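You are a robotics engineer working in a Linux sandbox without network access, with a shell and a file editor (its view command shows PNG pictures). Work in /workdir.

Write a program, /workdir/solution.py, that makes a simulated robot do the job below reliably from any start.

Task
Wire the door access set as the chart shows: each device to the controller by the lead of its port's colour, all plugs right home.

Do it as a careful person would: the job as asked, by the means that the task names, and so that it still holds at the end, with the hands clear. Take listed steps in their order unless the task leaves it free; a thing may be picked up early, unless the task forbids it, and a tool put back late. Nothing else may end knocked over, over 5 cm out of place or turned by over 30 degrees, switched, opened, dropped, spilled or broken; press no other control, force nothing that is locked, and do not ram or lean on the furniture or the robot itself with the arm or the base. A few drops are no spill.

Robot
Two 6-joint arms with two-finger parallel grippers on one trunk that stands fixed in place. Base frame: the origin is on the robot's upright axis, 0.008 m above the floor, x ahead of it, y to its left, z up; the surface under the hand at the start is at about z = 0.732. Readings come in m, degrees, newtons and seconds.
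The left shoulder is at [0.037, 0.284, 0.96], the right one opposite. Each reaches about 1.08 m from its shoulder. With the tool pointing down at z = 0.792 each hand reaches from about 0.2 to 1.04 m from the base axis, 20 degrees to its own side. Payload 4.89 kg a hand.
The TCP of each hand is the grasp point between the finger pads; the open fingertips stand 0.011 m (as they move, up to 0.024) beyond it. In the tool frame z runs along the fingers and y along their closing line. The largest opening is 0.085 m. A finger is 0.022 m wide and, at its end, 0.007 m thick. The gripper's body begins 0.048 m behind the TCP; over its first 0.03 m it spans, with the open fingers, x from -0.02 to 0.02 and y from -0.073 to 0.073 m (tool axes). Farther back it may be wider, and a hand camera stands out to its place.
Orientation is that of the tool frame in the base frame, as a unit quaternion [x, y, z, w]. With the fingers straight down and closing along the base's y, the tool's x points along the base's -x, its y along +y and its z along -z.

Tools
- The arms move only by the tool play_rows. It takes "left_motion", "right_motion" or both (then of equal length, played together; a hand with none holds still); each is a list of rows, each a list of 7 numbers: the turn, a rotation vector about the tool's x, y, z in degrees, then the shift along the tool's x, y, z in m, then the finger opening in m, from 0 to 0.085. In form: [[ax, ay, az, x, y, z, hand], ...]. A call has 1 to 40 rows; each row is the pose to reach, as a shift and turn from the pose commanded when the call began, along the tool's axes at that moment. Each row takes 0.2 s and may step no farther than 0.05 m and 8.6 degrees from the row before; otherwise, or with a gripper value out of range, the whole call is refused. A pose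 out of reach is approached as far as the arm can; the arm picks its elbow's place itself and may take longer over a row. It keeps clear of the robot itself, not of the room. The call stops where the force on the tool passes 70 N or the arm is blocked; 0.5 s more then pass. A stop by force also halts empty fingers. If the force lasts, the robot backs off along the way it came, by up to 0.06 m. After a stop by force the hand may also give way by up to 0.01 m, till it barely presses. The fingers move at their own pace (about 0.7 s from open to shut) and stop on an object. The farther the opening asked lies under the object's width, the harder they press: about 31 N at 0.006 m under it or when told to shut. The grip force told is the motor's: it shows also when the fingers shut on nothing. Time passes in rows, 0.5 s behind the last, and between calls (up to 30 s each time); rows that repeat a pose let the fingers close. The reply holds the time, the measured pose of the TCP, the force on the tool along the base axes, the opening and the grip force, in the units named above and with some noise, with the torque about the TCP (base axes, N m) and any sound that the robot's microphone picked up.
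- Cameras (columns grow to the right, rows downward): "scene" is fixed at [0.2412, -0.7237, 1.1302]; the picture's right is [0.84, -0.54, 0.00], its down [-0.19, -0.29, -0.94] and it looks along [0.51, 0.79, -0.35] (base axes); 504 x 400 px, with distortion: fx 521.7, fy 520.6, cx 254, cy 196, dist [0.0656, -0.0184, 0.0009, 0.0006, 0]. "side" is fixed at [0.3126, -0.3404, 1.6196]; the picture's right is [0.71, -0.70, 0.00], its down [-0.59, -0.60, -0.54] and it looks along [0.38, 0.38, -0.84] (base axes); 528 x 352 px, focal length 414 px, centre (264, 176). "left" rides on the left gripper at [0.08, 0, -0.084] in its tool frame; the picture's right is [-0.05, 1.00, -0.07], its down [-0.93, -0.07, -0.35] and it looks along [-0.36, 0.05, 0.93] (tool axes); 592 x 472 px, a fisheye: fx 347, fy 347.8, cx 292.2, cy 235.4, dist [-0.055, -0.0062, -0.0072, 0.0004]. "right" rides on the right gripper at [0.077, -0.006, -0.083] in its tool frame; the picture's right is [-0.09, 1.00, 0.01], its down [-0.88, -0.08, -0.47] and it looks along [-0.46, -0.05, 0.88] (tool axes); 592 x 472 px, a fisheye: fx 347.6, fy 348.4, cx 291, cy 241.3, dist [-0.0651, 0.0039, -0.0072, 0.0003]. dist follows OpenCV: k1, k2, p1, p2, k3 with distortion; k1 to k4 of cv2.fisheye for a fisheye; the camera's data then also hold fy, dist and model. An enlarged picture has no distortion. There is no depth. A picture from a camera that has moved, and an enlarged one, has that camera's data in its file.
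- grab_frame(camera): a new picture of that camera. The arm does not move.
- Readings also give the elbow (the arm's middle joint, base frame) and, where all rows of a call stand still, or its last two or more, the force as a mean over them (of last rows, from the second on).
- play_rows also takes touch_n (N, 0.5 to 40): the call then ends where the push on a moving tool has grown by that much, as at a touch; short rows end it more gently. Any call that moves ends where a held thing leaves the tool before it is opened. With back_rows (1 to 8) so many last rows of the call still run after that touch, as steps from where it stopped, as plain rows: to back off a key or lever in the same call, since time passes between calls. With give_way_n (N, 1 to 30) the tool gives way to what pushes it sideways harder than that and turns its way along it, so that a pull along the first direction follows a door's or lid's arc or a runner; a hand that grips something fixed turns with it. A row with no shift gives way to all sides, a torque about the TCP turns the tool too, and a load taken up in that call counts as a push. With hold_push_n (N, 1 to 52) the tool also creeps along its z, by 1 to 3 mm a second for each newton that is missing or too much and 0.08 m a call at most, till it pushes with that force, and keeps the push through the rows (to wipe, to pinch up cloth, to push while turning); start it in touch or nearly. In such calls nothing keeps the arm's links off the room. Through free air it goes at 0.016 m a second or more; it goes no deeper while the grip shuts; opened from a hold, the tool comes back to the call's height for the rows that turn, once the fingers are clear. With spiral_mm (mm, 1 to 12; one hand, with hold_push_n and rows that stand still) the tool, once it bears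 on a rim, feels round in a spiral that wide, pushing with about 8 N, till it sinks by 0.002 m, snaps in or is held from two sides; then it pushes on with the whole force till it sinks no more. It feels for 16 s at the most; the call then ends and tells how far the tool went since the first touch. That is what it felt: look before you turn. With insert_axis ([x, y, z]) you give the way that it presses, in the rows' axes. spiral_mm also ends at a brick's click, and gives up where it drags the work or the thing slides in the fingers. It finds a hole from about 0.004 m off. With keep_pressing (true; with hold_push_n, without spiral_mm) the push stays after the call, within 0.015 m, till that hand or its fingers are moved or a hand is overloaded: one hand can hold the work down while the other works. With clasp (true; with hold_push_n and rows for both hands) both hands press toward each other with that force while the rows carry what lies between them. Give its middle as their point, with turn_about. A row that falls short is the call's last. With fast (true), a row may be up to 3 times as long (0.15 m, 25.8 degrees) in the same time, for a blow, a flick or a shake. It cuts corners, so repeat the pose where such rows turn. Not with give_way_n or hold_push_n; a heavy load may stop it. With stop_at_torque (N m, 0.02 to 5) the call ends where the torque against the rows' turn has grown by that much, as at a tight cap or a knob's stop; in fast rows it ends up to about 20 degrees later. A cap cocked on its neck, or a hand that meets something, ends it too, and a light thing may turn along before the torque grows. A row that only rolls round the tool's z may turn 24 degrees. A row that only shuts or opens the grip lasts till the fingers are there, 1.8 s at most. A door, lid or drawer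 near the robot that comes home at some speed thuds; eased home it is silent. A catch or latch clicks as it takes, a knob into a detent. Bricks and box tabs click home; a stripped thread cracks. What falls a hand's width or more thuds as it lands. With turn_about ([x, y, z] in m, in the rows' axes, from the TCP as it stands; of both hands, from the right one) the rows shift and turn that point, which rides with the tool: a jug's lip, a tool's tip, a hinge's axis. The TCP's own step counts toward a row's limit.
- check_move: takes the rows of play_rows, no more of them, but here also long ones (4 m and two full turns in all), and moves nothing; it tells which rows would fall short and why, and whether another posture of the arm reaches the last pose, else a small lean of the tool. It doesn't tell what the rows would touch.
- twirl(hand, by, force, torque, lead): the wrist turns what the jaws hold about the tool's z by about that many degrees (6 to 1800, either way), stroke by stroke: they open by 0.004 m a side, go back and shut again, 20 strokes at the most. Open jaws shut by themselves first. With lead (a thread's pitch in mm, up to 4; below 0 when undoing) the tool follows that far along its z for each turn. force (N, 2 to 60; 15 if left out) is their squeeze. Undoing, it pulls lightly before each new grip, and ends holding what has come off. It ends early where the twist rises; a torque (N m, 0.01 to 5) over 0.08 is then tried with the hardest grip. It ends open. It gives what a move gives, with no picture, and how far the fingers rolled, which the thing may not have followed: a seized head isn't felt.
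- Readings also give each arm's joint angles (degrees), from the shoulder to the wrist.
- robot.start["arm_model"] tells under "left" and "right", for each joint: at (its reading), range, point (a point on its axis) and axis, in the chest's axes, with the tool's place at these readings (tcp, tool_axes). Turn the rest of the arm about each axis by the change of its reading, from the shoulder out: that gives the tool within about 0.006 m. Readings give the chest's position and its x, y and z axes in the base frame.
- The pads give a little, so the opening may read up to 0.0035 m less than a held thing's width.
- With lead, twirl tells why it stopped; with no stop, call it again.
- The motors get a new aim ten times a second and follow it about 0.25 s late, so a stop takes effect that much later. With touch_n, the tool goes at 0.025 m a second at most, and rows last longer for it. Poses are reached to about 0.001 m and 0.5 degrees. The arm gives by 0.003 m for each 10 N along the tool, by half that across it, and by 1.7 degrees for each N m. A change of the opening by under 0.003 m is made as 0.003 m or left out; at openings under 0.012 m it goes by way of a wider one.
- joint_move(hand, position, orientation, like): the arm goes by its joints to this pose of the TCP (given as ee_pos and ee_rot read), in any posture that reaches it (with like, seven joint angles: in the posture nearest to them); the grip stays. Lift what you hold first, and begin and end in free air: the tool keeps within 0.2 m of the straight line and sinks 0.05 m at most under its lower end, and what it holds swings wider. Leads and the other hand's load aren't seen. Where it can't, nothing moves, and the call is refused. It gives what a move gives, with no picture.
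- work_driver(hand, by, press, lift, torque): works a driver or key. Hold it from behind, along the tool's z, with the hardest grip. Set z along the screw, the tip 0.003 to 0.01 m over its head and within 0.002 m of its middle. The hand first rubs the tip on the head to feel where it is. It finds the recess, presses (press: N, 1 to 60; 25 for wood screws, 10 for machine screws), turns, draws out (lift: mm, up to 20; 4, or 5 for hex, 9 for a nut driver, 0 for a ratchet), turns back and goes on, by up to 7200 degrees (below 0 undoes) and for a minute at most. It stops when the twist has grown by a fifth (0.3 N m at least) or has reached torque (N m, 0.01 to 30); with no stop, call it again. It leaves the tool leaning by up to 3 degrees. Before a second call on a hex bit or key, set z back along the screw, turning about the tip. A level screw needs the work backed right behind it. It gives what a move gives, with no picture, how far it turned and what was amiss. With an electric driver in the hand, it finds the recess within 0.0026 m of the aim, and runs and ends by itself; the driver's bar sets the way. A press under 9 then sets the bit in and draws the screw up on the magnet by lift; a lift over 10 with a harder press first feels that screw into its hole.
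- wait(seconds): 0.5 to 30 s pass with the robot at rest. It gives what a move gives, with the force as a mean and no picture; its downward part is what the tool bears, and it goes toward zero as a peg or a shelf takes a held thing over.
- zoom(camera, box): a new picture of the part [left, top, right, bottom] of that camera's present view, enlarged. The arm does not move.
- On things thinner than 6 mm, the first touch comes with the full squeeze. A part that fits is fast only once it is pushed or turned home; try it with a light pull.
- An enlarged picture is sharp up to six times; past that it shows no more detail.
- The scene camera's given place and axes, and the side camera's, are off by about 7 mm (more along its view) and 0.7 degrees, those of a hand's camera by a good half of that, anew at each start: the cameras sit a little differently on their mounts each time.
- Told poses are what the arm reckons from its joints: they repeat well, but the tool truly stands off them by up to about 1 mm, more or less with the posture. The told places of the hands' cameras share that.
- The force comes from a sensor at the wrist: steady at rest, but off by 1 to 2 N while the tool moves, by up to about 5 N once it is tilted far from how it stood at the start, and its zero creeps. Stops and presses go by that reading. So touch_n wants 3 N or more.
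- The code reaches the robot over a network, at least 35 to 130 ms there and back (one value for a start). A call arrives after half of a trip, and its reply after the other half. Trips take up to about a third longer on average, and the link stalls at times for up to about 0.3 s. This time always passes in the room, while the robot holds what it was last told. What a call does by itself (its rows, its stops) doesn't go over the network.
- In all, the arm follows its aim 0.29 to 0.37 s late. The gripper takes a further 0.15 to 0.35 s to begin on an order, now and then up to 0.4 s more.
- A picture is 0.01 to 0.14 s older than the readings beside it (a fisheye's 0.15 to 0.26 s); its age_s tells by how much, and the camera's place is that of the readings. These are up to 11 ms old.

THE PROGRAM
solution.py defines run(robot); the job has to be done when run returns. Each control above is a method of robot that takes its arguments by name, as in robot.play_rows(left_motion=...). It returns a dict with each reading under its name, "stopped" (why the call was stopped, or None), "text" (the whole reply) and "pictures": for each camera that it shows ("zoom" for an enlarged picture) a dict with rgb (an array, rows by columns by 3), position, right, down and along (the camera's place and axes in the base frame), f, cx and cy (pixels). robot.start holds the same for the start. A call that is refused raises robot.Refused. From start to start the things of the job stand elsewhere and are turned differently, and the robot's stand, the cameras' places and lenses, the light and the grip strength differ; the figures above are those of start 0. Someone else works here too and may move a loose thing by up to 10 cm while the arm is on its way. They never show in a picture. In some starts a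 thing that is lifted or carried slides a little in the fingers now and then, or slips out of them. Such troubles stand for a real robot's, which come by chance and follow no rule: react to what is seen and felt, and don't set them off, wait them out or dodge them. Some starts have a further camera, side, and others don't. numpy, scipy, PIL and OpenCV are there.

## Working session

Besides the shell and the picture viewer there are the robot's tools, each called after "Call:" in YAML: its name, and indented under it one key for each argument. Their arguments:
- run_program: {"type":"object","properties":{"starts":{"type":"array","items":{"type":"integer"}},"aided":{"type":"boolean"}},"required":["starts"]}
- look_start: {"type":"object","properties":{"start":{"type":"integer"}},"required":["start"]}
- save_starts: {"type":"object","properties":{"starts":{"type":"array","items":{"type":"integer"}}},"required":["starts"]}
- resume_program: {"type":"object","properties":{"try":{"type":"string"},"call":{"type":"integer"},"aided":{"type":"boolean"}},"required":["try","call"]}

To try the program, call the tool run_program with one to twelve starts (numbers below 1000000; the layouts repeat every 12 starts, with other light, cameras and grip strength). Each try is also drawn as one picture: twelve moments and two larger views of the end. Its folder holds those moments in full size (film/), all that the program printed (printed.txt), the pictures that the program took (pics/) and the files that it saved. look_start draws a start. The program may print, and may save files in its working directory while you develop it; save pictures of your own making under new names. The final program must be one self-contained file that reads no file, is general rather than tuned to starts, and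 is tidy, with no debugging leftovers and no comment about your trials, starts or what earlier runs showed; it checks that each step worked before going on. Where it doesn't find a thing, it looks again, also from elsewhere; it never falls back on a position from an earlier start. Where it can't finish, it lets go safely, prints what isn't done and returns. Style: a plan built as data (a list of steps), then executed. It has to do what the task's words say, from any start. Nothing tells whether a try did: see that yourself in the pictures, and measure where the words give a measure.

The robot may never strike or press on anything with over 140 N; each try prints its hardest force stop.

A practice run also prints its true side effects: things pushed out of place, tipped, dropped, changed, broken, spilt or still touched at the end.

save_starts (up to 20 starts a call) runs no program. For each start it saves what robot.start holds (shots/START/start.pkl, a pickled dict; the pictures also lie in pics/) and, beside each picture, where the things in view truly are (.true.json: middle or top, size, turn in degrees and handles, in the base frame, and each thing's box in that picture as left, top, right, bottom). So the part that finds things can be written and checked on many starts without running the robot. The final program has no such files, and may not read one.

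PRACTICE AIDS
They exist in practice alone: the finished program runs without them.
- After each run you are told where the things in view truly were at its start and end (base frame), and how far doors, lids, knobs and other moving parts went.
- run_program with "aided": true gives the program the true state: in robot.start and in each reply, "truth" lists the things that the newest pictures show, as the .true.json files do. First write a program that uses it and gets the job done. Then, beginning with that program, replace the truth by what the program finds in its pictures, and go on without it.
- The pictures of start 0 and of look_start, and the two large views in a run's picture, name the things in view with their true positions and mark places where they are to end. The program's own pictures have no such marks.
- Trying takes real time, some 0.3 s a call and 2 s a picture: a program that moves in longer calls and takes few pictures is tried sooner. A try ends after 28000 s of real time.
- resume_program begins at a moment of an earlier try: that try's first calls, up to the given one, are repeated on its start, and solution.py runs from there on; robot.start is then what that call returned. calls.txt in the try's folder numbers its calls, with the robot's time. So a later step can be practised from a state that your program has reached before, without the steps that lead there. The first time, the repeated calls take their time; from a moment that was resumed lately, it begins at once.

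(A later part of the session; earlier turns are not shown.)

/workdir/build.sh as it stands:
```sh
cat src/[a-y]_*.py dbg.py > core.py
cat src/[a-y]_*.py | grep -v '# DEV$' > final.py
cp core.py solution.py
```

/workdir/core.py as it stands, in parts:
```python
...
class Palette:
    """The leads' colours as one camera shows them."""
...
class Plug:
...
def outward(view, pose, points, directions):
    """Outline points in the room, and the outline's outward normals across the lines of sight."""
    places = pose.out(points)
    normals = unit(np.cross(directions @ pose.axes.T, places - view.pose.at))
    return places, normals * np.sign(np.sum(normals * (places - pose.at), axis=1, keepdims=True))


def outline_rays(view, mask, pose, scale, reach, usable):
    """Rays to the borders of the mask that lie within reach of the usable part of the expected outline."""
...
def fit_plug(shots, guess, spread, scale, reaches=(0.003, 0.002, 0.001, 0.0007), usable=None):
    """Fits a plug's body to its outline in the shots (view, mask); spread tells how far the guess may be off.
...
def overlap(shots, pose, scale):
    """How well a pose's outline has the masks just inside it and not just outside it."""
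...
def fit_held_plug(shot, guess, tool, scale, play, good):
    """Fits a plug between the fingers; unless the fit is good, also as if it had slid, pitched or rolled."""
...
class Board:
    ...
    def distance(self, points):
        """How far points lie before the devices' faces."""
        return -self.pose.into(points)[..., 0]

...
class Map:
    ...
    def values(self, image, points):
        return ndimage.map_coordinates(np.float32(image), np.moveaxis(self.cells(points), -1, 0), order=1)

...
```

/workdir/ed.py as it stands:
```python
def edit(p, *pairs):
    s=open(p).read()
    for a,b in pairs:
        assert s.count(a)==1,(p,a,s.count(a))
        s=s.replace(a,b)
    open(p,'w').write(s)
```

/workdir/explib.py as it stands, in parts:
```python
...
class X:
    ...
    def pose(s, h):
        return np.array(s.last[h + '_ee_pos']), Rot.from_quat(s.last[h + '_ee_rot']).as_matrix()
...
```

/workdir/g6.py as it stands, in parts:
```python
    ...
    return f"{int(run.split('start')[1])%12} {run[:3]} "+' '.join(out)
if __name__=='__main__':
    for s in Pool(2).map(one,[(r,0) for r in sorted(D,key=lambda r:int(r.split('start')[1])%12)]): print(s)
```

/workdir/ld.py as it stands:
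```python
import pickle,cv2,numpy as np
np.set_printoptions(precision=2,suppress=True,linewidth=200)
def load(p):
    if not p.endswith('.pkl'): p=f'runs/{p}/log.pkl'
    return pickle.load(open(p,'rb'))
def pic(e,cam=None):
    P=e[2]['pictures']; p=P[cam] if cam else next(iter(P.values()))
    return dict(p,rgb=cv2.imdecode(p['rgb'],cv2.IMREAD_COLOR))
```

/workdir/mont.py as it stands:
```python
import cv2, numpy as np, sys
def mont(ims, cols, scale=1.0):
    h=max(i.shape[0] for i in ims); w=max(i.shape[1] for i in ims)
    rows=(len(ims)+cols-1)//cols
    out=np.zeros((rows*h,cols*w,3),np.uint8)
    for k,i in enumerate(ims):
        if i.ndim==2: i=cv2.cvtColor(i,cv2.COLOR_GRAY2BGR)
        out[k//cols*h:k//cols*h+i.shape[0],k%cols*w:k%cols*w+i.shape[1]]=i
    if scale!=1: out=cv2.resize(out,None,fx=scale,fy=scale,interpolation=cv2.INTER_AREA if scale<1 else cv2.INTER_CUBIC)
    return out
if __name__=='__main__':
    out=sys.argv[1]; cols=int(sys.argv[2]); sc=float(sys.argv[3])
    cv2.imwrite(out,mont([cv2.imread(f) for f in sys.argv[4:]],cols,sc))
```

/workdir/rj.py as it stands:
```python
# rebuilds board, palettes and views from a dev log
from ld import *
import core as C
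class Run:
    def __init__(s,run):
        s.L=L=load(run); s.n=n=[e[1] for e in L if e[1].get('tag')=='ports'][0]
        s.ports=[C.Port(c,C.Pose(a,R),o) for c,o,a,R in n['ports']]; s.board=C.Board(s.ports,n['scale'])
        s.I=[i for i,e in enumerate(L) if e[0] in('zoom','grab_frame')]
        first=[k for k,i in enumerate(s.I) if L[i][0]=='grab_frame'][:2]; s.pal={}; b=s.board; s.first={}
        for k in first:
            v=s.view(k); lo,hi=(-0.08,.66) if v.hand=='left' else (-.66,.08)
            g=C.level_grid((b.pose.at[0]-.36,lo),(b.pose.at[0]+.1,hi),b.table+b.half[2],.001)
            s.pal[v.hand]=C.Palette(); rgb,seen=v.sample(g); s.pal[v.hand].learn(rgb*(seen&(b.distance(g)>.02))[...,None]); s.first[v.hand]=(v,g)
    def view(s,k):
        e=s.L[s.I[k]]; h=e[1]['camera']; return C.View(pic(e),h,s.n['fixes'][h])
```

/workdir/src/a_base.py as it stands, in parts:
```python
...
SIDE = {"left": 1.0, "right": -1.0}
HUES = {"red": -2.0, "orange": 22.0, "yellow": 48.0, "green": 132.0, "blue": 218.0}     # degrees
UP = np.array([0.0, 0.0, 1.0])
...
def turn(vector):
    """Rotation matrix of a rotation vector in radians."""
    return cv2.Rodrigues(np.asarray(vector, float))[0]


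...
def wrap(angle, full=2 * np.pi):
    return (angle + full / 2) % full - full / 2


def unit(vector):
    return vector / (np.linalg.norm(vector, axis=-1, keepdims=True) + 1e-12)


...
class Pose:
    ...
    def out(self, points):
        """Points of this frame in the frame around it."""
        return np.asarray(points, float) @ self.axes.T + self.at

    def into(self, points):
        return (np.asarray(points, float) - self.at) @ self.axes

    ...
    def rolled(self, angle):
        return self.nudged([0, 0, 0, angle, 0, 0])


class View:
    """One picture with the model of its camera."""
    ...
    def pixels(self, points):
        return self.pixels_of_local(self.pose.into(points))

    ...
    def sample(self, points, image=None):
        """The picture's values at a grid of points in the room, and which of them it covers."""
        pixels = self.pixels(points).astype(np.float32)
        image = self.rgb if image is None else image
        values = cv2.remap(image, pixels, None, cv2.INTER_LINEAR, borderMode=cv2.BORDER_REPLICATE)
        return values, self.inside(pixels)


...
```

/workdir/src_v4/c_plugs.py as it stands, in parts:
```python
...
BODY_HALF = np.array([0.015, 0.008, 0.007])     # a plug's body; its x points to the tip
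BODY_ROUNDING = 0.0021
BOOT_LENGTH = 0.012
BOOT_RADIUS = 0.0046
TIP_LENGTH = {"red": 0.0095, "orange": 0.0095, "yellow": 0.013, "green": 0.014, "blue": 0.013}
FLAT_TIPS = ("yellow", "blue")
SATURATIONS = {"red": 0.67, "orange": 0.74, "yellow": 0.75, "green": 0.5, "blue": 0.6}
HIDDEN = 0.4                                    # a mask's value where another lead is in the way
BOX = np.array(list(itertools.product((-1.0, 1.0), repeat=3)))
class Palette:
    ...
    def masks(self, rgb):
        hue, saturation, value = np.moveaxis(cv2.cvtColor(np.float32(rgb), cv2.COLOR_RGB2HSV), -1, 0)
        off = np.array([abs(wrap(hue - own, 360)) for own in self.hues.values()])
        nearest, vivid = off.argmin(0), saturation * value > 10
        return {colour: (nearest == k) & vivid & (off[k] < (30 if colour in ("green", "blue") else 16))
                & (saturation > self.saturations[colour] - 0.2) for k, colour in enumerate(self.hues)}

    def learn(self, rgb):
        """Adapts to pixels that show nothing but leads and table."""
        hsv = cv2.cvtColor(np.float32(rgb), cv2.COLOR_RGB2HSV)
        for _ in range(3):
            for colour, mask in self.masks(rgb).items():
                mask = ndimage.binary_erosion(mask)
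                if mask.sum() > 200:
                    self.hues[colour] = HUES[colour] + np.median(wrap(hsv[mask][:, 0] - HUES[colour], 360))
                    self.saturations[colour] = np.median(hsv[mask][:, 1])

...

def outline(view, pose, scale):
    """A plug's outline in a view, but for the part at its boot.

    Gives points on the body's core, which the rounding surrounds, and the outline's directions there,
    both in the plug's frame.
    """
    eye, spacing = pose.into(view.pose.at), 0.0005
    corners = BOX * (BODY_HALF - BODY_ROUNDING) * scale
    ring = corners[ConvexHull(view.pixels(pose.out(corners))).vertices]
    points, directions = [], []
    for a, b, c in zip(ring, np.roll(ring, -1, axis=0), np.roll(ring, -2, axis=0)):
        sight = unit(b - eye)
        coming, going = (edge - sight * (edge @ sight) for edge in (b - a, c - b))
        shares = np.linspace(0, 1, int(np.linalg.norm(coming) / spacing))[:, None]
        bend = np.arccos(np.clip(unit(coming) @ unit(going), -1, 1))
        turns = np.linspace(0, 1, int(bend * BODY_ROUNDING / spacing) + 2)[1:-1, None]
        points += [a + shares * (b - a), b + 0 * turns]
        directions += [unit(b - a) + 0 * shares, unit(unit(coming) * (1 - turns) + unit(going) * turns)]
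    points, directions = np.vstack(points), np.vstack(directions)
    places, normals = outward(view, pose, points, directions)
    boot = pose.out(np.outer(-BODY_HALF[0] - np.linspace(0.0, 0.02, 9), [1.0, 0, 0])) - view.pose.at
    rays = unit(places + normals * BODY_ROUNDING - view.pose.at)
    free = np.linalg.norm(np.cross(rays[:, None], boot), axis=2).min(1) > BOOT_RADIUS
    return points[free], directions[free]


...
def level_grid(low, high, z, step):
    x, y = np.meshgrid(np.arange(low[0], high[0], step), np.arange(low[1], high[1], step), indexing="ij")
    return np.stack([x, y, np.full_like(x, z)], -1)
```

View /workdir/v/a.png

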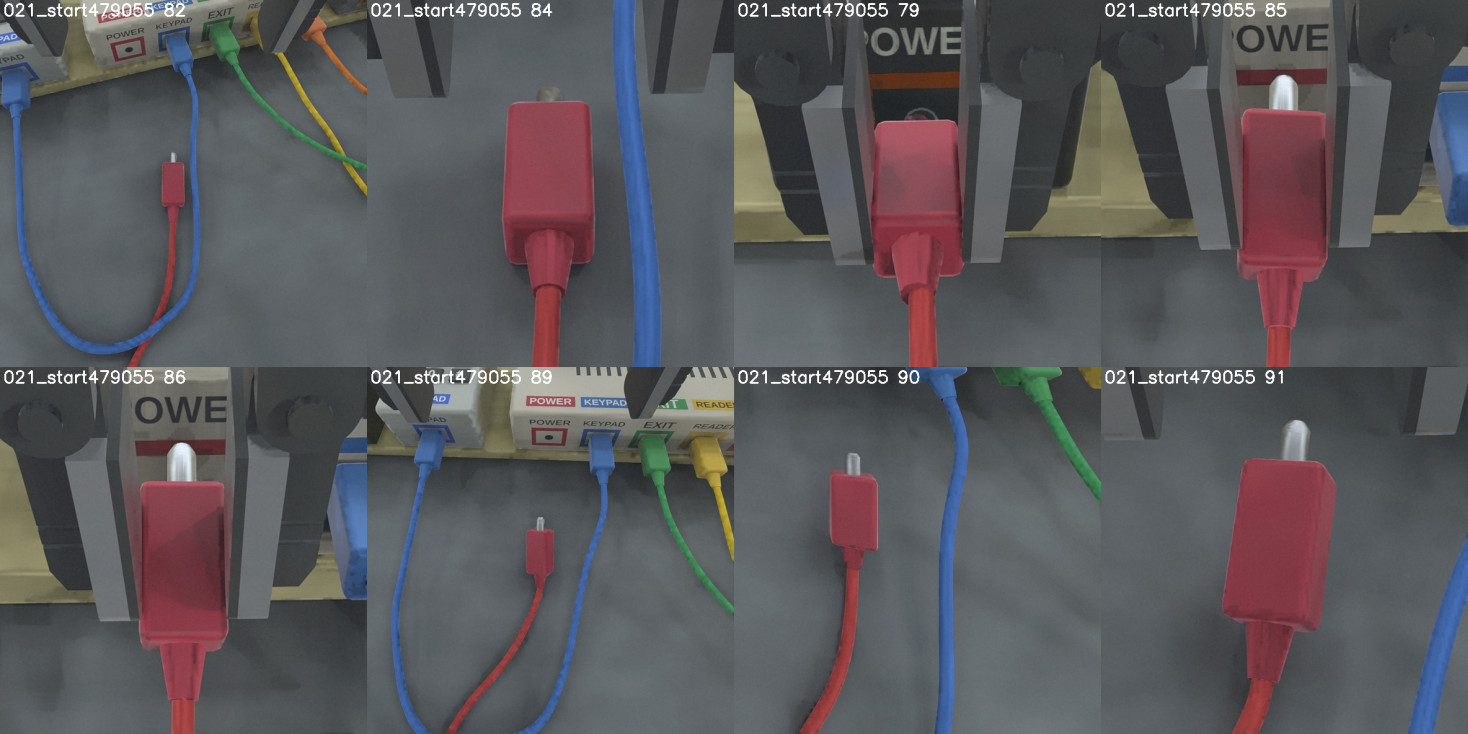

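```bash
cd /workdir && cat > p1.py <<'E'
# collects all held-plug pictures
import glob,pickle,sys,re
from rj import *
from multiprocessing import Pool
from scipy.spatial.transform import Rotation
def one(run):
    R=Run(run); L=R.L; out=[]
    for i,e in enumerate(L):
        if e[1].get('tag')=='hold':
            k=max(k for k,j in enumerate(R.I) if j<i); z=L[R.I[k]]; h=z[1]['camera']; v=R.view(k)
            tool=(np.array(z[2][h+'_ee_pos']),Rotation.from_quat(z[2][h+'_ee_rot']).as_matrix())
            nxt=[x[1] for x in L[i+1:] if x[1].get('tag') in('push','TROUBLE')][0]
            out.append(dict(run=run,k=k,pic=z[2]['pictures']['zoom'],hand=h,fix=R.n['fixes'][h],tool=tool,held=e[1]['held'],colour=e[1]['colour'],scale=R.n['scale'],text=e[1]['text'],next=nxt['text'],pal=(R.pal[h].hues,R.pal[h].saturations),width=z[2][h+'_width']))
    return out
if __name__=='__main__':
    runs=[f.split('/')[1] for p in sys.argv[2:] for f in sorted(glob.glob(f'runs/{p}_*/log.pkl'))]
    H=sum(Pool(2).map(one,runs),[]); pickle.dump(H,open(sys.argv[1],'wb')); print(len(H))
E
python p1.py data/holds.pkl 010 013 021; cat > p2.py <<'E'
import pickle,numpy as np,cv2,core as C
np.set_printoptions(precision=2,suppress=True,linewidth=200)
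H=pickle.load(open('data/holds.pkl','rb'))
def case(h):
    v=C.View(dict(h['pic'],rgb=cv2.imdecode(h['pic']['rgb'],1)),h['hand'],h['fix']); pal=C.Palette(); pal.hues,pal.saturations=h['pal']
    tool=C.Pose(*h['tool']); g=tool*C.Pose(*h['held'])
    if h['width']<0.015*h['scale']-.0003: g=g.rolled(np.pi/2)
    return pal.shot(v,h['colour']),C.Plug(h['colour'],g),tool
if __name__=='__main__':
    W={}
    for h in H[::3]:
        if float(h['text'].split()[1])<.85: continue
        shot,g,tool=case(h); f=C.fit_held_plug(shot,g,tool,h['scale'],.002,.6); s=h['scale']
        xs=-np.arange(17,36,1.)*1e-3*s; ys=np.arange(-80,81)*1e-4*s
        P=np.stack(np.broadcast_arrays(xs[:,None],ys[None],0.),-1); W.setdefault(h['colour'],[]).append((shot[0].sample(f.pose.out(P),shot[1])[0]>.5).sum(1)*.05)
    print(np.arange(17,36))
    for c,w in W.items(): print(c,len(w),np.median(w,0),'\n   ',np.subtract(*np.percentile(w,[84,16],axis=0))/2)
    q=np.array([float(h['text'].split()[1]) for h in H]); print(np.histogram(q,[0,.5,.6,.7,.75,.8,.85,.9,1.01])[0])
    for i,h in enumerate(H):
        if 'NOSNAP' in h['next'] or 'shifted' in h['next'] or q[i]<.72: print(i,h['run'],h['k'],h['colour'],h['text'],'|',h['next'][:24],h['next'][-7:])
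E
python p2.py
```

```text
multiprocessing.pool.RemoteTraceback: 
"""
Traceback (most recent call last):
  File "/workdir/p1.py", line 11, in one
    tool=(np.array(z[2][h+'_ee_pos']),Rotation.from_quat(z[2][h+'_ee_rot']).as_matrix())
                   ~~~~^^^^^^^^^^^^^
KeyError: 'right_ee_pos'
"""

The above exception was the direct cause of the following exception:

Traceback (most recent call last):
  File "/workdir/p1.py", line 17, in <module>
    H=sum(Pool(2).map(one,runs),[]); pickle.dump(H,open(sys.argv[1],'wb')); print(len(H))
          ~~~~~~~~~~~^^^^^^^^^^
KeyError: 'right_ee_pos'
Traceback (most recent call last):
  File "/workdir/p2.py", line 3, in <module>
    H=pickle.load(open('data/holds.pkl','rb'))
                  ~~~~^^^^^^^^^^^^^^^^^^^^^^^
FileNotFoundError: [Errno 2] No such file or directory: 'data/holds.pkl'
```

```bash
cd /workdir && python - <<'E'
from ed import edit
edit('p1.py',("tool=(np.array(z[2][h+'_ee_pos']),Rotation.from_quat(z[2][h+'_ee_rot']).as_matrix())","r=[x[2] for x in L[:i] if h+'_ee_pos' in x[2]][-1]; tool=(np.array(r[h+'_ee_pos']),Rotation.from_quat(r[h+'_ee_rot']).as_matrix())"),("z[2][h+'_width']","r[h+'_width']"))
E
python p1.py data/holds.pkl 010 013 021; python p2.py
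```

```text
364
[17 18 19 20 21 22 23 24 25 26 27 28 29 30 31 32 33 34 35]
blue 19 [7.5  7.45 7.25 6.4  3.45 3.25 3.1  2.9  2.8  2.45 2.1  2.05 2.05 2.1  2.05 2.05 2.05 2.05 2.05] 
    [0.1  0.08 0.08 0.67 0.08 0.1  0.07 0.1  0.05 0.16 0.1  0.08 0.1  0.1  0.1  0.1  0.1  0.1  0.1 ]
green 17 [7.55 7.5  7.3  6.75 3.55 3.35 3.2  3.   2.8  2.5  2.15 2.1  2.15 2.1  2.1  2.15 2.1  2.1  2.1 ] 
    [0.12 0.09 0.15 0.77 1.1  0.05 0.06 0.06 0.05 0.16 0.07 0.06 0.06 0.07 0.05 0.05 0.06 0.07 0.06]
orange 14 [7.6  7.5  7.22 6.5  3.53 3.33 3.15 2.98 2.78 2.43 2.1  2.1  2.1  2.1  2.08 2.1  2.05 2.08 2.1 ] 
    [0.07 0.08 0.17 1.3  1.45 0.07 0.07 0.05 0.05 0.14 0.05 0.07 0.02 0.05 0.07 0.05 0.07 0.02 0.05]
yellow 12 [7.58 7.5  7.33 6.93 3.93 3.4  3.25 3.05 2.85 2.6  2.15 2.15 2.17 2.17 2.15 2.15 2.12 2.12 2.12] 
    [0.12 0.1  0.11 0.29 1.1  0.08 0.06 0.05 0.01 0.08 0.07 0.06 0.06 0.05 0.07 0.05 0.06 0.05 0.07]
red 14 [7.55 7.5  7.22 6.6  3.48 3.3  3.15 2.95 2.8  2.38 2.08 2.1  2.1  2.08 2.08 2.05 2.05 2.05 2.05] 
    [0.14 0.1  0.12 0.47 1.23 0.08 0.07 0.07 0.05 0.12 0.12 0.15 0.1  0.1  0.07 0.05 0.07 0.07 0.07]
[  7   0  15  15  26  66 144  91]
6 010_start120 77 yellow q 0.71 by [-0.0, 0.6, -0.5] [-0.1, -0.1, 0.1] | 13.4:-1 10.5:1 8.1:6 5.1 1. 2.] 
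84 010_start128 59 yellow q 0.66 by [0.4, 0.0, 0.4] [0.2, -0.4, -0.2] | 11.1:1 10.3:8 10.0:19 si  NOSNAP
85 010_start128 60 yellow q 0.74 by [0.1, -0.0, 1.1] [0.3, 1.5, -0.3] | 13.1:3 12.6:13 12.3:17 s  NOSNAP
102 010_start130 31 orange q 0.92 by [0.7, -0.3, -0.4] [-0.1, 1.1, 0.1] | 8.5:-0 6.9:4 6.6:18 side  NOSNAP
112 010_start130 113 red q 0.41 by [-0.0, 1.9, -0.8] [0.1, 3.7, 0.0] | the plug has shifted in  fingers
129 013_start2400 77 yellow q 0.62 by [-0.4, 0.4, -0.1] [0.0, 1.4, 0.0] | 12.3:-0 10.3:5 7.0:6 5.8 0. 4.] 
133 013_start2413 36 green q 0.62 by [0.2, 0.5, -0.2] [0.2, 0.3, 0.1] | 12.7:-1 10.8:2 7.2:3 5.4 .  5.] 
134 013_start2413 42 green q 0.71 by [-0.1, 0.8, -0.1] [0.1, 0.3, -0.0] | 14.1:0 11.1:3 8.1:6 6.4: 1. 3.] 
139 013_start2413 81 yellow q 0.86 by [0.8, -0.3, 0.6] [-0.3, -9.3, -0.4] | the plug has shifted in  fingers
140 013_start2413 87 orange q 0.70 by [-0.1, 0.6, -0.3] [0.2, 0.8, 0.1] | 9.0:0 6.9:4 5.3:9 2.2:14 2. 3.] 
141 013_start2413 93 orange q 0.66 by [0.4, 0.7, -0.1] [0.2, -0.3, 0.1] | 9.1:-0 6.6:6 4.8:9 0.5:9 1. 4.] 
142 013_start2413 99 yellow q 0.67 by [0.5, 0.6, -0.2] [0.1, -0.7, 0.2] | 12.7:0 9.6:3 6.1:5 4.5:9 2. 2.] 
143 013_start2413 105 yellow q 0.68 by [0.8, 0.1, -0.2] [-0.1, 0.0, 0.3] | 12.3:-0 9.0:3 6.2:5 4.6: .  1.] 
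189 013_start2478 61 yellow q 0.65 by [-0.0, -0.5, -0.1] [-0.0, 1.0, -0.0] | 11.7:0 9.3:2 6.4:6 4.3:1 .  6.] 
212 013_start2504 87 green q 0.70 by [1.7, -0.8, -1.5] [-0.3, -2.4, -0.2] | 12.6:-0 9.6:2 7.6:7 4.5: .  3.] 
213 013_start2504 93 green q 0.68 by [0.8, -1.0, -0.8] [0.1, -0.8, -0.2] | 13.0:0 9.7:3 6.3:4 4.4:1 .  2.] 
244 021_start329614 31 red q 0.69 by [0.1, -0.3, -0.0] [0.0, -0.4, 0.0] | 8.7:2 7.4:9 7.2:17 side   NOSNAP
266 021_start411146 48 red q 0.60 by [0.1, -0.4, -0.5] [-0.1, 0.9, -0.0] | 9.1:1 6.3:6 4.3:10 2.8:1 3. 4.] 
293 021_start479055 85 red q 0.69 by [1.2, 0.1, 0.3] [-0.5, -2.1, 0.3] | 8.9:0 8.5:11 8.0:16 side  NOSNAP
294 021_start479055 86 red q 0.80 by [1.1, -0.2, -0.7] [0.8, -4.5, 0.9] | 8.1:0 8.1:9 7.0:17 side   NOSNAP
295 021_start498300 36 red q 0.91 by [0.1, -0.2, -2.6] [0.0, -17.0, -1.7] | the plug has shifted in  fingers
300 021_start498300 66 yellow q 0.68 by [-0.5, 0.6, -0.1] [0.1, 2.0, -0.1] | 12.5:-0 10.0:5 7.1:5 5.6 .  6.] 
304 021_start498300 90 orange q 0.87 by [-1.1, -0.0, -0.1] [0.1, -1.8, -0.1] | 9.7:3 8.5:12 8.5:17 side  NOSNAP
305 021_start498300 91 orange q 0.79 by [0.0, -0.1, 0.7] [-0.1, 0.3, 0.0] | 9.5:3 8.6:11 8.4:17 side  NOSNAP
349 021_start978296 47 yellow q 0.72 by [0.1, 1.8, 0.3] [0.3, 0.9, -0.1] | 12.8:4 12.7:13 12.6:21 s  NOSNAP
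350 021_start978296 48 yellow q 0.76 by [-0.0, 0.3, -0.4] [0.1, -0.7, -0.1] | 12.2:2 11.9:13 11.9:20 s  NOSNAP
352 021_start978296 60 red q 0.60 by [1.1, 0.2, 5.4] [0.1, -22.4, -0.6] | the plug has shifted in  fingers
353 021_start978296 66 red q 0.67 by [-0.0, 0.1, -0.6] [0.0, 1.2, 0.0] | 8.6:1 6.9:6 5.4:13 4.6:1 1. 6.] 
356 021_start978296 104 green q 0.61 by [0.2, 1.6, 0.4] [0.2, 0.3, 0.0] | 13.3:-1 10.7:3 6.7:3 4.9 .  5.] 
358 021_start978296 146 red q 0.24 by [2.4, -0.2, 3.8] [0.2, 25.7, 0.7] | the plug has shifted in  fingers
359 021_start978296 152 red q 0.12 by [2.1, 0.4, -1.6] [-1.0, -21.3, -15.5] | the plug has shifted in  fingers
360 021_start978296 158 red q 0.11 by [0.1, -0.8, 0.4] [0.7, 0.9, 15.9] | the plug has shifted in  fingers
361 021_start978296 164 red q 0.37 by [4.3, 0.1, -5.1] [0.0, -23.1, -72.8] | the plug has shifted in  fingers
362 021_start978296 174 red q 0.32 by [-0.4, 0.2, 0.4] [-0.0, 0.7, 0.0] | the plug has shifted in  fingers
363 021_start978296 184 red q 0.16 by [4.8, 0.5, -6.1] [-0.7, -24.1, 9.7] | the plug has shifted in  fingers
```

```bash
cd /workdir && python - <<'E'
from ed import edit
edit('src/a_base.py',('HUES = {"red": -2.0, "orange": 22.0, "yellow": 48.0,','HUES = {"red": -1.0, "orange": 22.0, "yellow": 47.0,'))
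edit('src/c_plugs.py',
('''BOOT_RADIUS = 0.0046
''','''BOOT_RADIUS = 0.0046                            # at the body
BOOT_TAPER = 0.175
'''),
('''        hsv = cv2.cvtColor(np.float32(rgb), cv2.COLOR_RGB2HSV)
        for _ in range(3):
''','''        hsv = cv2.cvtColor(np.float32(rgb), cv2.COLOR_RGB2HSV)
        hues = hsv[ndimage.binary_erosion((hsv[..., 1] > 0.45) & (hsv[..., 2] > 25))][:, 0]
        cast = max(range(-13, 14), key=lambda cast: sum(
            np.exp(-(wrap(hues - HUES[colour] - cast, 360) / 6) ** 2).sum() ** 0.5 for colour in WARM))
        self.hues.update({colour: HUES[colour] + cast for colour in WARM if len(hues) > 200})
        for _ in range(3):
'''),
('''FLAT_TIPS = ("yellow", "blue")
''','''FLAT_TIPS = ("yellow", "blue")
WARM = ("red", "orange", "yellow")              # a colour cast shifts these hues alike
'''),
('''def outline(view, pose, scale):
    """A plug's outline in a view, but for the part at its boot.

    Gives points on the body's core, which the rounding surrounds, and the outline's directions there,
    both in the plug's frame.
    """
    eye, spacing = pose.into(view.pose.at), 0.0005
''','''def outline(view, pose, scale):
    """A plug's outline in a view.

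    Gives points on its core, which the rounding surrounds, and the outline's directions there,
    both in the plug's frame.
    """
    return [np.vstack(parts) for parts in zip(body_outline(view, pose, scale), boot_outline(view, pose, scale))]


def boot_outline(view, pose, scale):
    across = unit(np.cross(pose.into(view.pose.at), [1.0, 0, 0])) * [[1], [-1]]
    flanks = -BOOT_TAPER * across - [1.0, 0, 0]
    steps = np.arange(0.001, BOOT_LENGTH - 0.001, 0.0004)[:, None, None]
    points = ((BOOT_RADIUS - BODY_ROUNDING) * across - [BODY_HALF[0], 0, 0] + steps * flanks) * scale
    body = ConvexHull(view.pixels(pose.out(BOX * BODY_HALF * scale))).equations
    free = (view.pixels(pose.out(points)) @ body[:, :2].T + body[:, 2]).max(-1) > 0
    return points[free], unit(flanks + 0 * steps)[free]


def body_outline(view, pose, scale):
    eye, spacing = pose.into(view.pose.at), 0.0005
'''))
E
grep -n "HUES" src/b_ports.py; sh build.sh; cat > p3.py <<'E'
# zoom palettes from the examine pictures; wide palettes from the whole picture
import glob,pickle,sys
from rj import *
from multiprocessing import Pool
def one(run):
    R=Run(run); L=R.L; b=R.board; ims=[]; g=C.level_grid((b.pose.at[0]-.36,-.66),(b.pose.at[0]+.1,.66),b.table+b.half[2],.001); out={}
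    def lay(v):
        rgb,seen=v.sample(g); return rgb*(seen&(abs(b.distance(g)-.15)<.13))[...,None]
    seen=set()
    for i,e in enumerate(L):
        if e[1].get('tag')=='choose' and e[1]['text'].split()[0] not in seen:
            seen.add(e[1]['text'].split()[0]); ims.append(lay(R.view(min(k for k,j in enumerate(R.I) if j>i))))
    for key,im in (('zoom',np.vstack(ims)),('left',lay(R.first['left'][0])),('right',lay(R.first['right'][0]))):
        p=C.Palette(); p.learn(im); out[key]=(p.hues,p.saturations)
    return run,out
if __name__=='__main__':
    runs=[f.split('/')[1] for p in sys.argv[1:] for f in sorted(glob.glob(f'runs/{p}_*/log.pkl'))]
    P=dict(Pool(2).map(one,runs)); pickle.dump(P,open('data/pals.pkl','wb'))
    for r,o in list(P.items())[-14:]: print(r[9:],*[' '.join(f'{x:.0f}' for x in h.values())+' / '+' '.join(f'{100*x:.0f}' for x in s.values())+' |' for h,s in o.values()])
    A=np.array([[list(h.values()) for h,s in o.values()] for o in P.values()]).reshape(-1,5); print(np.percentile(A,[0,50,100],axis=0),np.percentile(np.diff(A)[:,:2],[0,5,50,95,100],axis=0))
E
python p3.py 010 013 021
```

```text
172:    misfit = wrap(hues[:, None] - np.array([HUES[name] for name in CHART]), 360) ** 2
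2517 -4 19 41 129 222 / 65 74 74 48 63 | -5 17 41 132 221 / 62 64 65 35 60 | -1 18 39 124 222 / 61 72 69 46 51 |
2530 -1 20 42 129 222 / 72 86 87 56 70 | -5 19 44 132 218 / 62 67 65 39 59 | -2 17 39 117 215 / 67 77 73 51 62 |
2543 3 24 48 135 223 / 70 80 78 56 64 | 2 21 43 135 225 / 65 72 69 44 59 | 4 23 44 133 218 / 62 69 63 39 60 |
329614 -1 21 43 131 222 / 76 86 89 58 72 | -4 21 45 135 220 / 61 74 63 36 59 | -2 20 37 131 218 / 63 78 65 44 60 |
404560 -5 22 44 134 222 / 74 82 84 60 65 | 6 21 39 116 226 / 75 77 75 38 55 | -1 22 46 129 217 / 61 68 63 49 51 |
411146 5 23 45 136 226 / 80 91 90 60 69 | 5 25 49 132 220 / 63 69 65 50 62 | 7 25 48 131 221 / 67 74 71 47 56 |
474849 4 26 49 141 224 / 72 83 81 59 66 | -2 21 45 136 222 / 65 71 72 57 65 | 0 24 48 144 226 / 58 73 68 50 57 |
479055 -8 19 47 133 220 / 67 75 75 55 71 | -5 22 48 148 224 / 63 64 67 42 59 | 4 24 48 126 218 / 61 72 63 49 60 |
498300 -1 19 40 125 221 / 75 84 89 54 65 | 0 18 38 117 220 / 70 74 73 42 58 | 0 19 40 130 218 / 65 73 71 47 60 |
560586 -2 24 51 133 219 / 70 84 86 62 74 | -7 19 45 132 219 / 63 64 65 50 65 | 2 22 46 133 221 / 67 75 70 53 56 |
613405 4 23 44 126 220 / 68 78 75 48 58 | 6 22 43 133 224 / 67 71 69 54 58 | 1 21 44 125 217 / 55 70 65 47 58 |
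849859 -2 21 46 126 215 / 69 80 83 60 66 | 4 24 48 127 217 / 66 66 70 40 62 | -1 21 44 133 222 / 62 76 71 54 60 |
975143 -5 17 41 130 221 / 71 76 77 55 65 | 2 21 44 132 219 / 68 75 76 50 62 | -4 18 41 128 220 / 70 76 76 52 48 |
978296 -2 21 48 130 216 / 67 74 77 56 64 | -10 16 42 133 218 / 64 60 64 38 62 | -3 20 46 135 220 / 52 63 60 46 40 |
[[-10.68  15.58  37.12 116.13 214.29]
 [ -0.97  21.07  44.86 132.   220.  ]
 [  7.27  27.75  52.   147.91 229.57]] [[14.94 17.32]
 [17.5  20.86]
 [21.69 23.72]
 [26.53 27.02]
 [28.42 28.12]]
```

```bash
cd /workdir && cat > p4.py <<'E'
from p2 import *
import sys
from multiprocessing import Pool
PAL=pickle.load(open('data/pals.pkl','rb'))
def f(a):
    i,mode=a; h=dict(H[i])
    if mode: hu,sa=PAL[h['run']]['zoom']; h['pal']=(hu,{c:s*mode+.2 for c,s in sa.items()})
    shot,g,tool=case(h); p=C.fit_held_plug(shot,g,tool,h['scale'],.002,0.)
    return [p.quality,*g.pose.into(p.pose.at)*1e3,np.degrees(C.Rotation.from_matrix(p.pose.axes@g.pose.axes.T).as_rotvec()@tool.axes[:,1])]
if __name__=='__main__':
    I=list(range(0,357,2))
    for mode in (0,.5,.6,.7):
        r=np.array(Pool(2).map(f,[(i,mode) for i in I])); print(mode,np.percentile(r[:,0],[2,5,10,50]),np.percentile(abs(r[:,1:]),[50,90],axis=0).ravel(),{c[0]:np.percentile([x[0] for x,i in zip(r,I) if H[i]['colour']==c],10).round(2).item() for c in C.HUES})
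        print('   ',[np.round(f((i,mode)),1).tolist() for i in(293,294,295,352,139)])
E
time python p4.py
```

```text
0 [0.61 0.7  0.76 0.84] [0.3  0.2  0.36 0.5  0.8  0.48 0.74 1.49] {'r': 0.72, 'o': 0.77, 'y': 0.73, 'g': 0.78, 'b': 0.82}
    [[0.8, 4.2, 0.3, -3.8, -21.8], [0.8, 3.6, -0.1, -3.9, -17.8], [0.9, 0.2, -0.2, -2.5, -15.4], [0.4, 0.5, -0.2, 0.7, 1.0], [0.8, 0.5, -0.3, 0.9, -8.3]]
0.5 [0.63 0.66 0.7  0.82] [0.2  0.21 0.22 0.57 0.7  0.49 0.61 1.44] {'r': 0.66, 'o': 0.71, 'y': 0.69, 'g': 0.78, 'b': 0.82}
    [[0.8, 0.8, 0.1, -0.7, -12.5], [0.9, 0.3, -0.3, -0.8, -8.9], [0.8, 0.6, -0.1, -3.1, -18.3], [0.8, 0.5, -0.2, 0.8, 0.1], [0.8, 0.5, -0.1, 0.9, -8.0]]
0.6 [0.66 0.74 0.76 0.84] [0.32 0.19 0.35 0.5  0.75 0.47 0.73 1.39] {'r': 0.74, 'o': 0.78, 'y': 0.71, 'g': 0.77, 'b': 0.81}
    [[0.8, 4.2, 0.3, -3.8, -21.9], [0.8, 0.3, -0.3, -0.7, -8.7], [0.9, 0.6, -0.1, -3.1, -18.3], [0.9, 0.6, -0.1, 0.6, -0.1], [0.9, 0.7, -0.2, 0.7, -8.4]]
0.7 [0.69 0.72 0.78 0.85] [0.41 0.19 0.44 0.48 0.91 0.47 0.8  1.52] {'r': 0.78, 'o': 0.78, 'y': 0.8, 'g': 0.74, 'b': 0.81}
    [[0.8, 4.3, 0.3, -3.9, -21.9], [0.8, 2.1, -0.2, -2.3, -11.9], [0.9, 0.7, -0.1, -3.2, -18.4], [0.8, 0.8, -0.2, 0.5, -0.4], [0.8, 0.5, -0.3, 0.9, -8.3]]
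real	0m58.355s
user	1m25.353s
sys	0m3.172s
```

```bash
cd /workdir && cat > p5.py <<'E'
from p4 import *
from mont import mont
ims=[]
for i in (293,294,292,84,349):
    h=dict(H[i]); hu,sa=PAL[h['run']]['zoom']; h['pal']=(hu,{c:s*.65+.2 for c,s in sa.items()}); shot,g,tool=case(h)
    def us(places,normals):
        x,_,z=tool.into(places).T; return (abs(x)>.012)|(z>C.FINGER_TIP+.001)|(abs(normals@tool.axes[:,1])<.75)
    out=[];F=[]
    for pitch in np.arange(-.7,.41,.1):
        ps=[C.Pose(g.pose.at+tool.axes@[x,0,z],C.turn(tool.axes[:,1]*pitch)@g.pose.axes) for x in(-.004,-.002,0,.002,.004) for z in(-.004,-.002,0,.002,.004)]
        p=max(ps,key=lambda p:C.overlap([shot],p,h['scale'])-20*np.linalg.norm(p.at-g.pose.at))
        ft=C.fit_plug([shot],C.Plug(g.colour,p),[.002,.001,.002,.01,.001,.01],h['scale'],usable=us); F.append(ft)
        pts,dirs,rays,n=C.outline_rays(*shot,ft.pose,h['scale'],.001,us); pl,no=C.outward(shot[0],ft.pose,pts,dirs); m=(no*rays).sum(1)*np.linalg.norm(pl-shot[0].pose.at,axis=1)-C.BODY_ROUNDING*h['scale']; bt=pts[:,0]<-.0145
        out.append(f'{np.degrees(pitch):.0f}:{ft.quality:.2f}/{m[bt].mean()*1e3:.2f}/{np.linalg.norm(ft.pose.at-g.pose.at)*1e3:.1f}')
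    print(i,*out)
    ft=max(F,key=lambda f:f.quality); im=np.uint8(255*(shot[0].rgb[...,::-1]/255.)**.7).copy(); pts,dirs,rays,n=C.outline_rays(*shot,ft.pose,h['scale'],.001,us)
    pl,no=C.outward(shot[0],ft.pose,*C.outline(shot[0],ft.pose,h['scale']))
    for u in shot[0].pixels(pl+no*C.BODY_ROUNDING*h['scale']): cv2.circle(im,tuple(map(int,u)),1,(255,255,255),-1)
    for u in shot[0].pixels(shot[0].pose.at+rays): cv2.circle(im,tuple(map(int,u)),1,(255,0,0),-1)
    ims.append(im[::-1,::-1][60:580,150:450])
cv2.imwrite('v/a.png',mont(ims,5))
E
python p5.py
```

```text
293 -40:0.54/-0.30/2.9 -34:0.53/-0.28/3.5 -29:0.72/-0.14/5.7 -23:0.77/-0.08/4.5 -17:0.77/-0.04/3.0 -11:0.73/-0.01/0.7 -6:0.67/0.03/2.5 -0:0.60/0.47/1.2 6:0.50/nan/2.3 11:0.59/nan/3.0 17:0.58/nan/4.1 23:0.61/nan/5.3
294 -40:0.72/-0.06/6.7 -34:0.74/-0.04/7.4 -29:0.75/-0.03/7.2 -23:0.78/-0.02/6.2 -17:0.83/0.01/4.7 -11:0.80/0.00/2.1 -6:0.75/0.11/0.4 -0:0.70/0.34/1.0 6:0.74/0.00/2.2 11:0.73/nan/2.4 17:0.76/nan/3.3 23:0.76/nan/4.5
292 -40:0.40/-0.25/4.0 -34:0.47/-0.38/5.9 -29:0.46/-0.36/6.3 -23:0.50/-0.37/5.9 -17:0.53/-0.36/6.0 -11:0.60/-0.34/5.6 -6:0.83/-0.21/5.0 -0:0.92/-0.11/0.5 6:0.67/0.39/0.9 11:0.76/nan/2.3 17:0.79/nan/3.6 23:0.82/nan/4.1
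84 -40:0.35/-0.45/2.9 -34:0.35/-0.43/2.8 -29:0.29/-0.48/3.1 -23:0.32/-0.54/3.1 -17:0.38/-0.66/5.7 -11:0.39/-0.56/3.0 -6:0.63/-0.20/4.6 -0:0.77/-0.02/0.6 6:0.58/0.42/2.3 11:0.62/nan/3.5 17:0.60/nan/3.5 23:0.60/nan/4.7
349 -40:0.28/-0.46/2.2 -34:0.26/-0.43/2.4 -29:0.36/-0.42/4.2 -23:0.36/-0.47/3.0 -17:0.44/-0.24/2.9 -11:0.46/-0.06/2.2 -6:0.48/0.11/1.8 -0:0.55/0.93/2.0 6:0.57/nan/2.1 11:0.66/nan/2.6 17:0.63/nan/3.5 23:0.66/nan/4.5/workdir/p5.py:14: RuntimeWarning: Mean of empty slice.
  out.append(f'{np.degrees(pitch):.0f}:{ft.quality:.2f}/{m[bt].mean()*1e3:.2f}/{np.linalg.norm(ft.pose.at-g.pose.at)*1e3:.1f}')
numpy/_core/_methods.py:144: RuntimeWarning: invalid value encountered in scalar divide
  ret = ret.dtype.type(ret / rcount)
```

View /workdir/v/a.png

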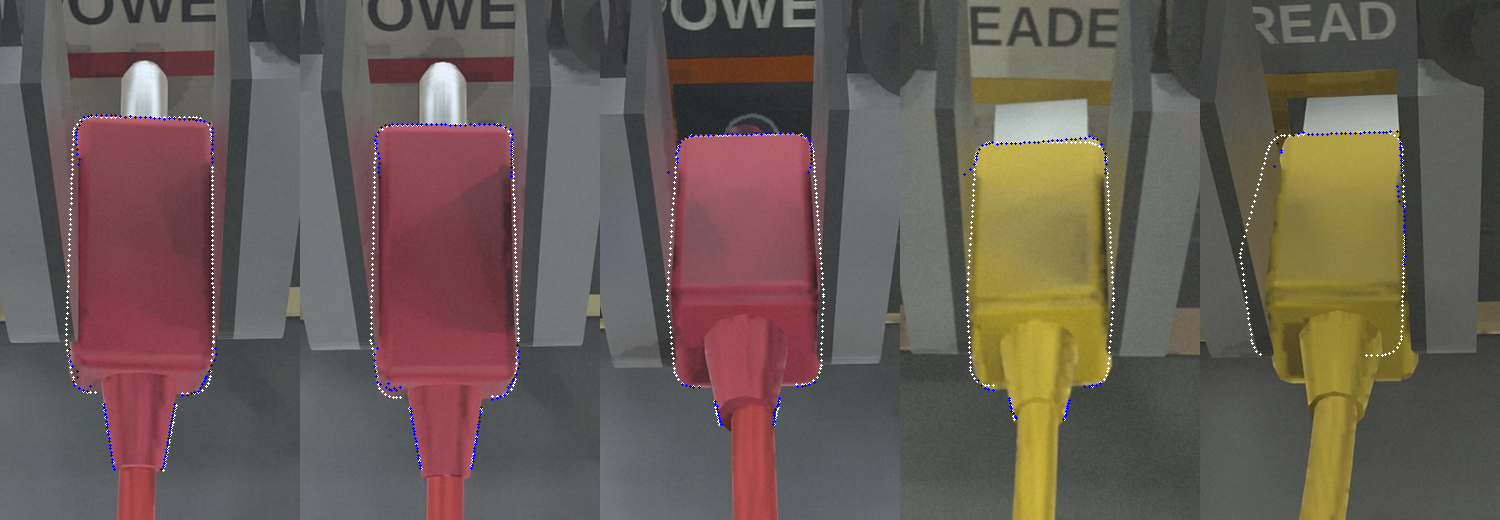

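```bash
cd /workdir && python - <<'E'
from ed import edit
edit('src/c_plugs.py',("(saturation > self.saturations[colour] - 0.2)","(saturation > 0.64 * self.saturations[colour])"))
E
sh build.sh; python p3.py 010 013 021 | tail -8 | head -3; cat > p6.py <<'E'
from p2 import *
from multiprocessing import Pool
PAL=pickle.load(open('data/pals.pkl','rb')); bo=C.boot_outline
def f(a):
    i,rad=a; h=dict(H[i]); h['pal']=PAL[h['run']]['zoom']
    C.BOOT_RADIUS=rad or .0046; C.boot_outline=bo if rad else lambda *a:(np.zeros((0,3)),)*2
    shot,g,tool=case(h); p=C.fit_held_plug(shot,g,tool,h['scale'],.002,0.)
    return [p.quality,*C.Pose(g.pose.at,(tool*C.Pose(*h['held'])).axes).into(p.pose.out([.026,0,0])-.026*g.pose.axes[:,0])*1e3,np.degrees(C.Rotation.from_matrix(p.pose.axes@g.pose.axes.T).as_rotvec()@tool.axes[:,1])]
if __name__=='__main__':
    I=[i for i in range(0,357) if i not in(293,294,295,139,112)]
    for rad in (0,.0046,.00452):
        r=np.array(Pool(2).map(f,[(i,rad) for i in I])); print(rad,np.percentile(r[:,0],[0,2,10,50]),'med',np.median(r[:,1:],0),'p2/98',np.percentile(r[:,1:],[2,98],axis=0).ravel(),'maxpitch',np.sort(abs(r[:,4]))[-4:])
        print('   ',[np.round(f((i,rad)),1).tolist() for i in(293,294,295,139,112)])
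E
time python p6.py
```

```text
978296 -2 21 48 130 216 / 67 74 77 56 64 | -10 15 42 133 218 / 64 57 63 40 62 | -3 20 45 135 220 / 52 62 56 46 42 |
[[-10.43  14.59  36.81 117.39 214.29]
 [ -1.02  20.79  44.83 132.   220.  ]
0 [0.6  0.67 0.79 0.88] med [ 0.4  -0.07 -0.35 -0.2 ] p2/98 [-0.29 -0.76 -1.19 -2.39  1.54  0.83  0.71  1.28] maxpitch [3.41 3.5  3.55 3.95]
    [[0.7, 1.1, -0.1, 1.3, -2.1], [0.8, 0.9, -0.1, 0.9, -2.6], [0.9, -0.9, -0.1, 5.8, -20.4], [0.9, 0.4, -0.3, 4.8, -9.3], [0.4, -0.1, 1.9, -2.5, 4.0]]
0.0046 [0.52 0.7  0.78 0.84] med [ 0.34 -0.07 -0.44  0.16] p2/98 [-0.57 -0.7  -1.29 -2.11  1.58  0.66  0.59  1.71] maxpitch [3.41 9.58 9.58 9.65]
    [[0.8, 2.3, -0.2, 5.9, -21.8], [0.8, 2.3, 0.1, 4.1, -18.0], [0.9, -0.7, -0.1, 5.1, -18.3], [0.9, -1.1, -0.4, 4.6, -5.2], [0.4, -0.1, 1.9, -2.5, 4.0]]
0.00452 [0.47 0.68 0.78 0.84] med [ 0.37 -0.08 -0.37 -0.04] p2/98 [-0.31 -0.76 -1.21 -2.44  1.67  0.66  0.69  1.47] maxpitch [3.42 3.45 3.65 9.61]
    [[0.9, 1.8, -0.3, 6.5, -23.1], [0.9, 1.9, 0.1, 4.9, -20.1], [0.9, -1.9, -0.1, 4.6, -13.3], [0.8, 0.3, -0.4, 4.7, -8.7], [0.4, -0.1, 1.9, -2.6, 3.9]]
real	0m59.859s
user	1m32.932s
sys	0m5.059s
```

```bash
cd /workdir && cat runs/0{07,08,09,10,13,21}_*/notes.txt 2>/dev/null | grep STOP | cut -d' ' -f3- | sed 's/[0-9.]\+/N/g' | cut -c1-210 | sort | uniq -c; grep -h -B4 -A3 HOOKED runs/0{10,13,21}_*/notes.txt | cut -c1-140; python - <<'E'
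from ld import *
L=load('021_start975143'); I=[i for i,e in enumerate(L) if e[0]=='play_rows']
for i in I[-12:-6]: r=L[i][2]; print(r['clock'],r.get('left_ee_pos'),r.get('left_contact_force'),r.get('left_width'),[k for k in L[i][1]], sum(e[0]!='note' for e in L[:i]))
E
tail -13 runs/021_start975143/calls.txt | cut -c1-100 | head -6
```

```text
      2 STOP stopped in row N (left hand): it sank and bears again, or is held from two sides; the commanded pose is now the measured one
      8 STOP stopped in row N (left hand): the force on the tool passed its limit at N N (the readings are from after the stop); the commanded pose is now the measured one
      1 STOP stopped in row N (left hand): the held thing left the tool; the commanded pose is now the measured one
      4 STOP stopped in row N (right hand): it sank and bears again, or is held from two sides; the commanded pose is now the measured one
      1 STOP stopped in row N (right hand): the force on the tool passed its limit at N N (the readings are from after the stop); the commanded pose is now the measured one
      1 STOP stopped in row N (right hand): the held thing left the tool; the commanded pose is now the measured one
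343 p71 down off [0.8, -0.1, 2.6] F [ 0.  -0.9  0.4] w 21.8
345 p71 shut w 15.6 F [0.9 0.6 1.6] held [-1.4, -0.5, 22.9] grip 31.3
347 p71 carry w 15.6 F [6.8 0.1 0.7] stopped in row 3 (right hand): the force on the tool changed
347 p71 TROUBLE the lead is caught
354 p71 HOOKED F [ 4.8  1.3 -1.6]
364 p73 loose o0.99 o0.87 y0.99 y0.98
364 p73 choose orange port of the device right to_port True at [ 0.755 -0.117] yaw 0 bury 0.0 tangle 2.8 first 1.9
370 p75 examine q 0.97 z -0.4 ypr [0.7, -0.2, -1.1]
--
827 p130 shut w 8.0 F [0.2 0.  0.6] held [-28.2, 2.8, 21.6] grip 34.2
827 p130 drawout by [-14.6, 15.5, -3.8]
829 p130 carry w 8.0 F [ 5.6 -0.9  0.8] stopped in row 2 (left hand): the force on the tool changed 
829 p130 TROUBLE the lead is caught
840 p130 HOOKED F [ 5.2 -1.3 -1.3]
849 p132 loose r0.98
849 p132 choose red port of the controller left to_port True at [0.731 0.215] yaw -18 bury 0.0 tangle 0.0 first 1.7
856 p134 examine q 1.00 z 3.5 ypr [-18.5, -15.5, -3.6]
--
343 p71 down off [0.8, -0.1, 2.6] F [ 0.4 -0.6  3.5] w 23.9
344 p71 shut w 15.6 F [1.1 1.8 3.7] held [-1.8, -0.3, 22.8] grip 26.7
346 p71 carry w 15.6 F [6.  1.1 1. ] stopped in row 3 (right hand): the force on the tool changed
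346 p71 TROUBLE the lead is caught
354 p71 HOOKED F [ 5.9  1.5 -2. ]
363 p73 loose o0.99 o0.85 y0.99 y0.98
363 p73 choose orange port of the device right to_port True at [ 0.754 -0.115] yaw 0 bury 0.0 tangle 2.7 first 2.0
369 p75 examine q 0.79 z 0.1 ypr [-0.7, -0.3, -5.1]
912.1 [0.8505, 0.066, 0.7974] [-24.8, 6.1, 4.7] 0.0156 ['left_motion'] 509
913.4 [0.8504, 0.0661, 0.7972] [0.7, 1.5, 0.0] 0.0156 ['left_motion'] 510
915.1 [0.8501, 0.0662, 0.7981] [0.1, 1.9, -0.1] 0.0236 ['left_motion'] 511
917.0 [0.8152, 0.0656, 0.8461] [0.9, -0.5, -7.9] 0.024 ['left_motion'] 512
919.6 [0.851, 0.1287, 0.8322] [-8.2, -14.8, -13.2] 0.0856 ['left_motion', 'right_motion'] 513
921.8 [0.8542, 0.1347, 0.8263] [-8.7, -17.4, -12.4] 0.0856 ['left_motion'] 514
508 910.8 s play_rows
509 912.1 s play_rows
510 913.4 s play_rows
511 915.1 s play_rows
512 917.0 s play_rows
513 919.6 s play_rows
```

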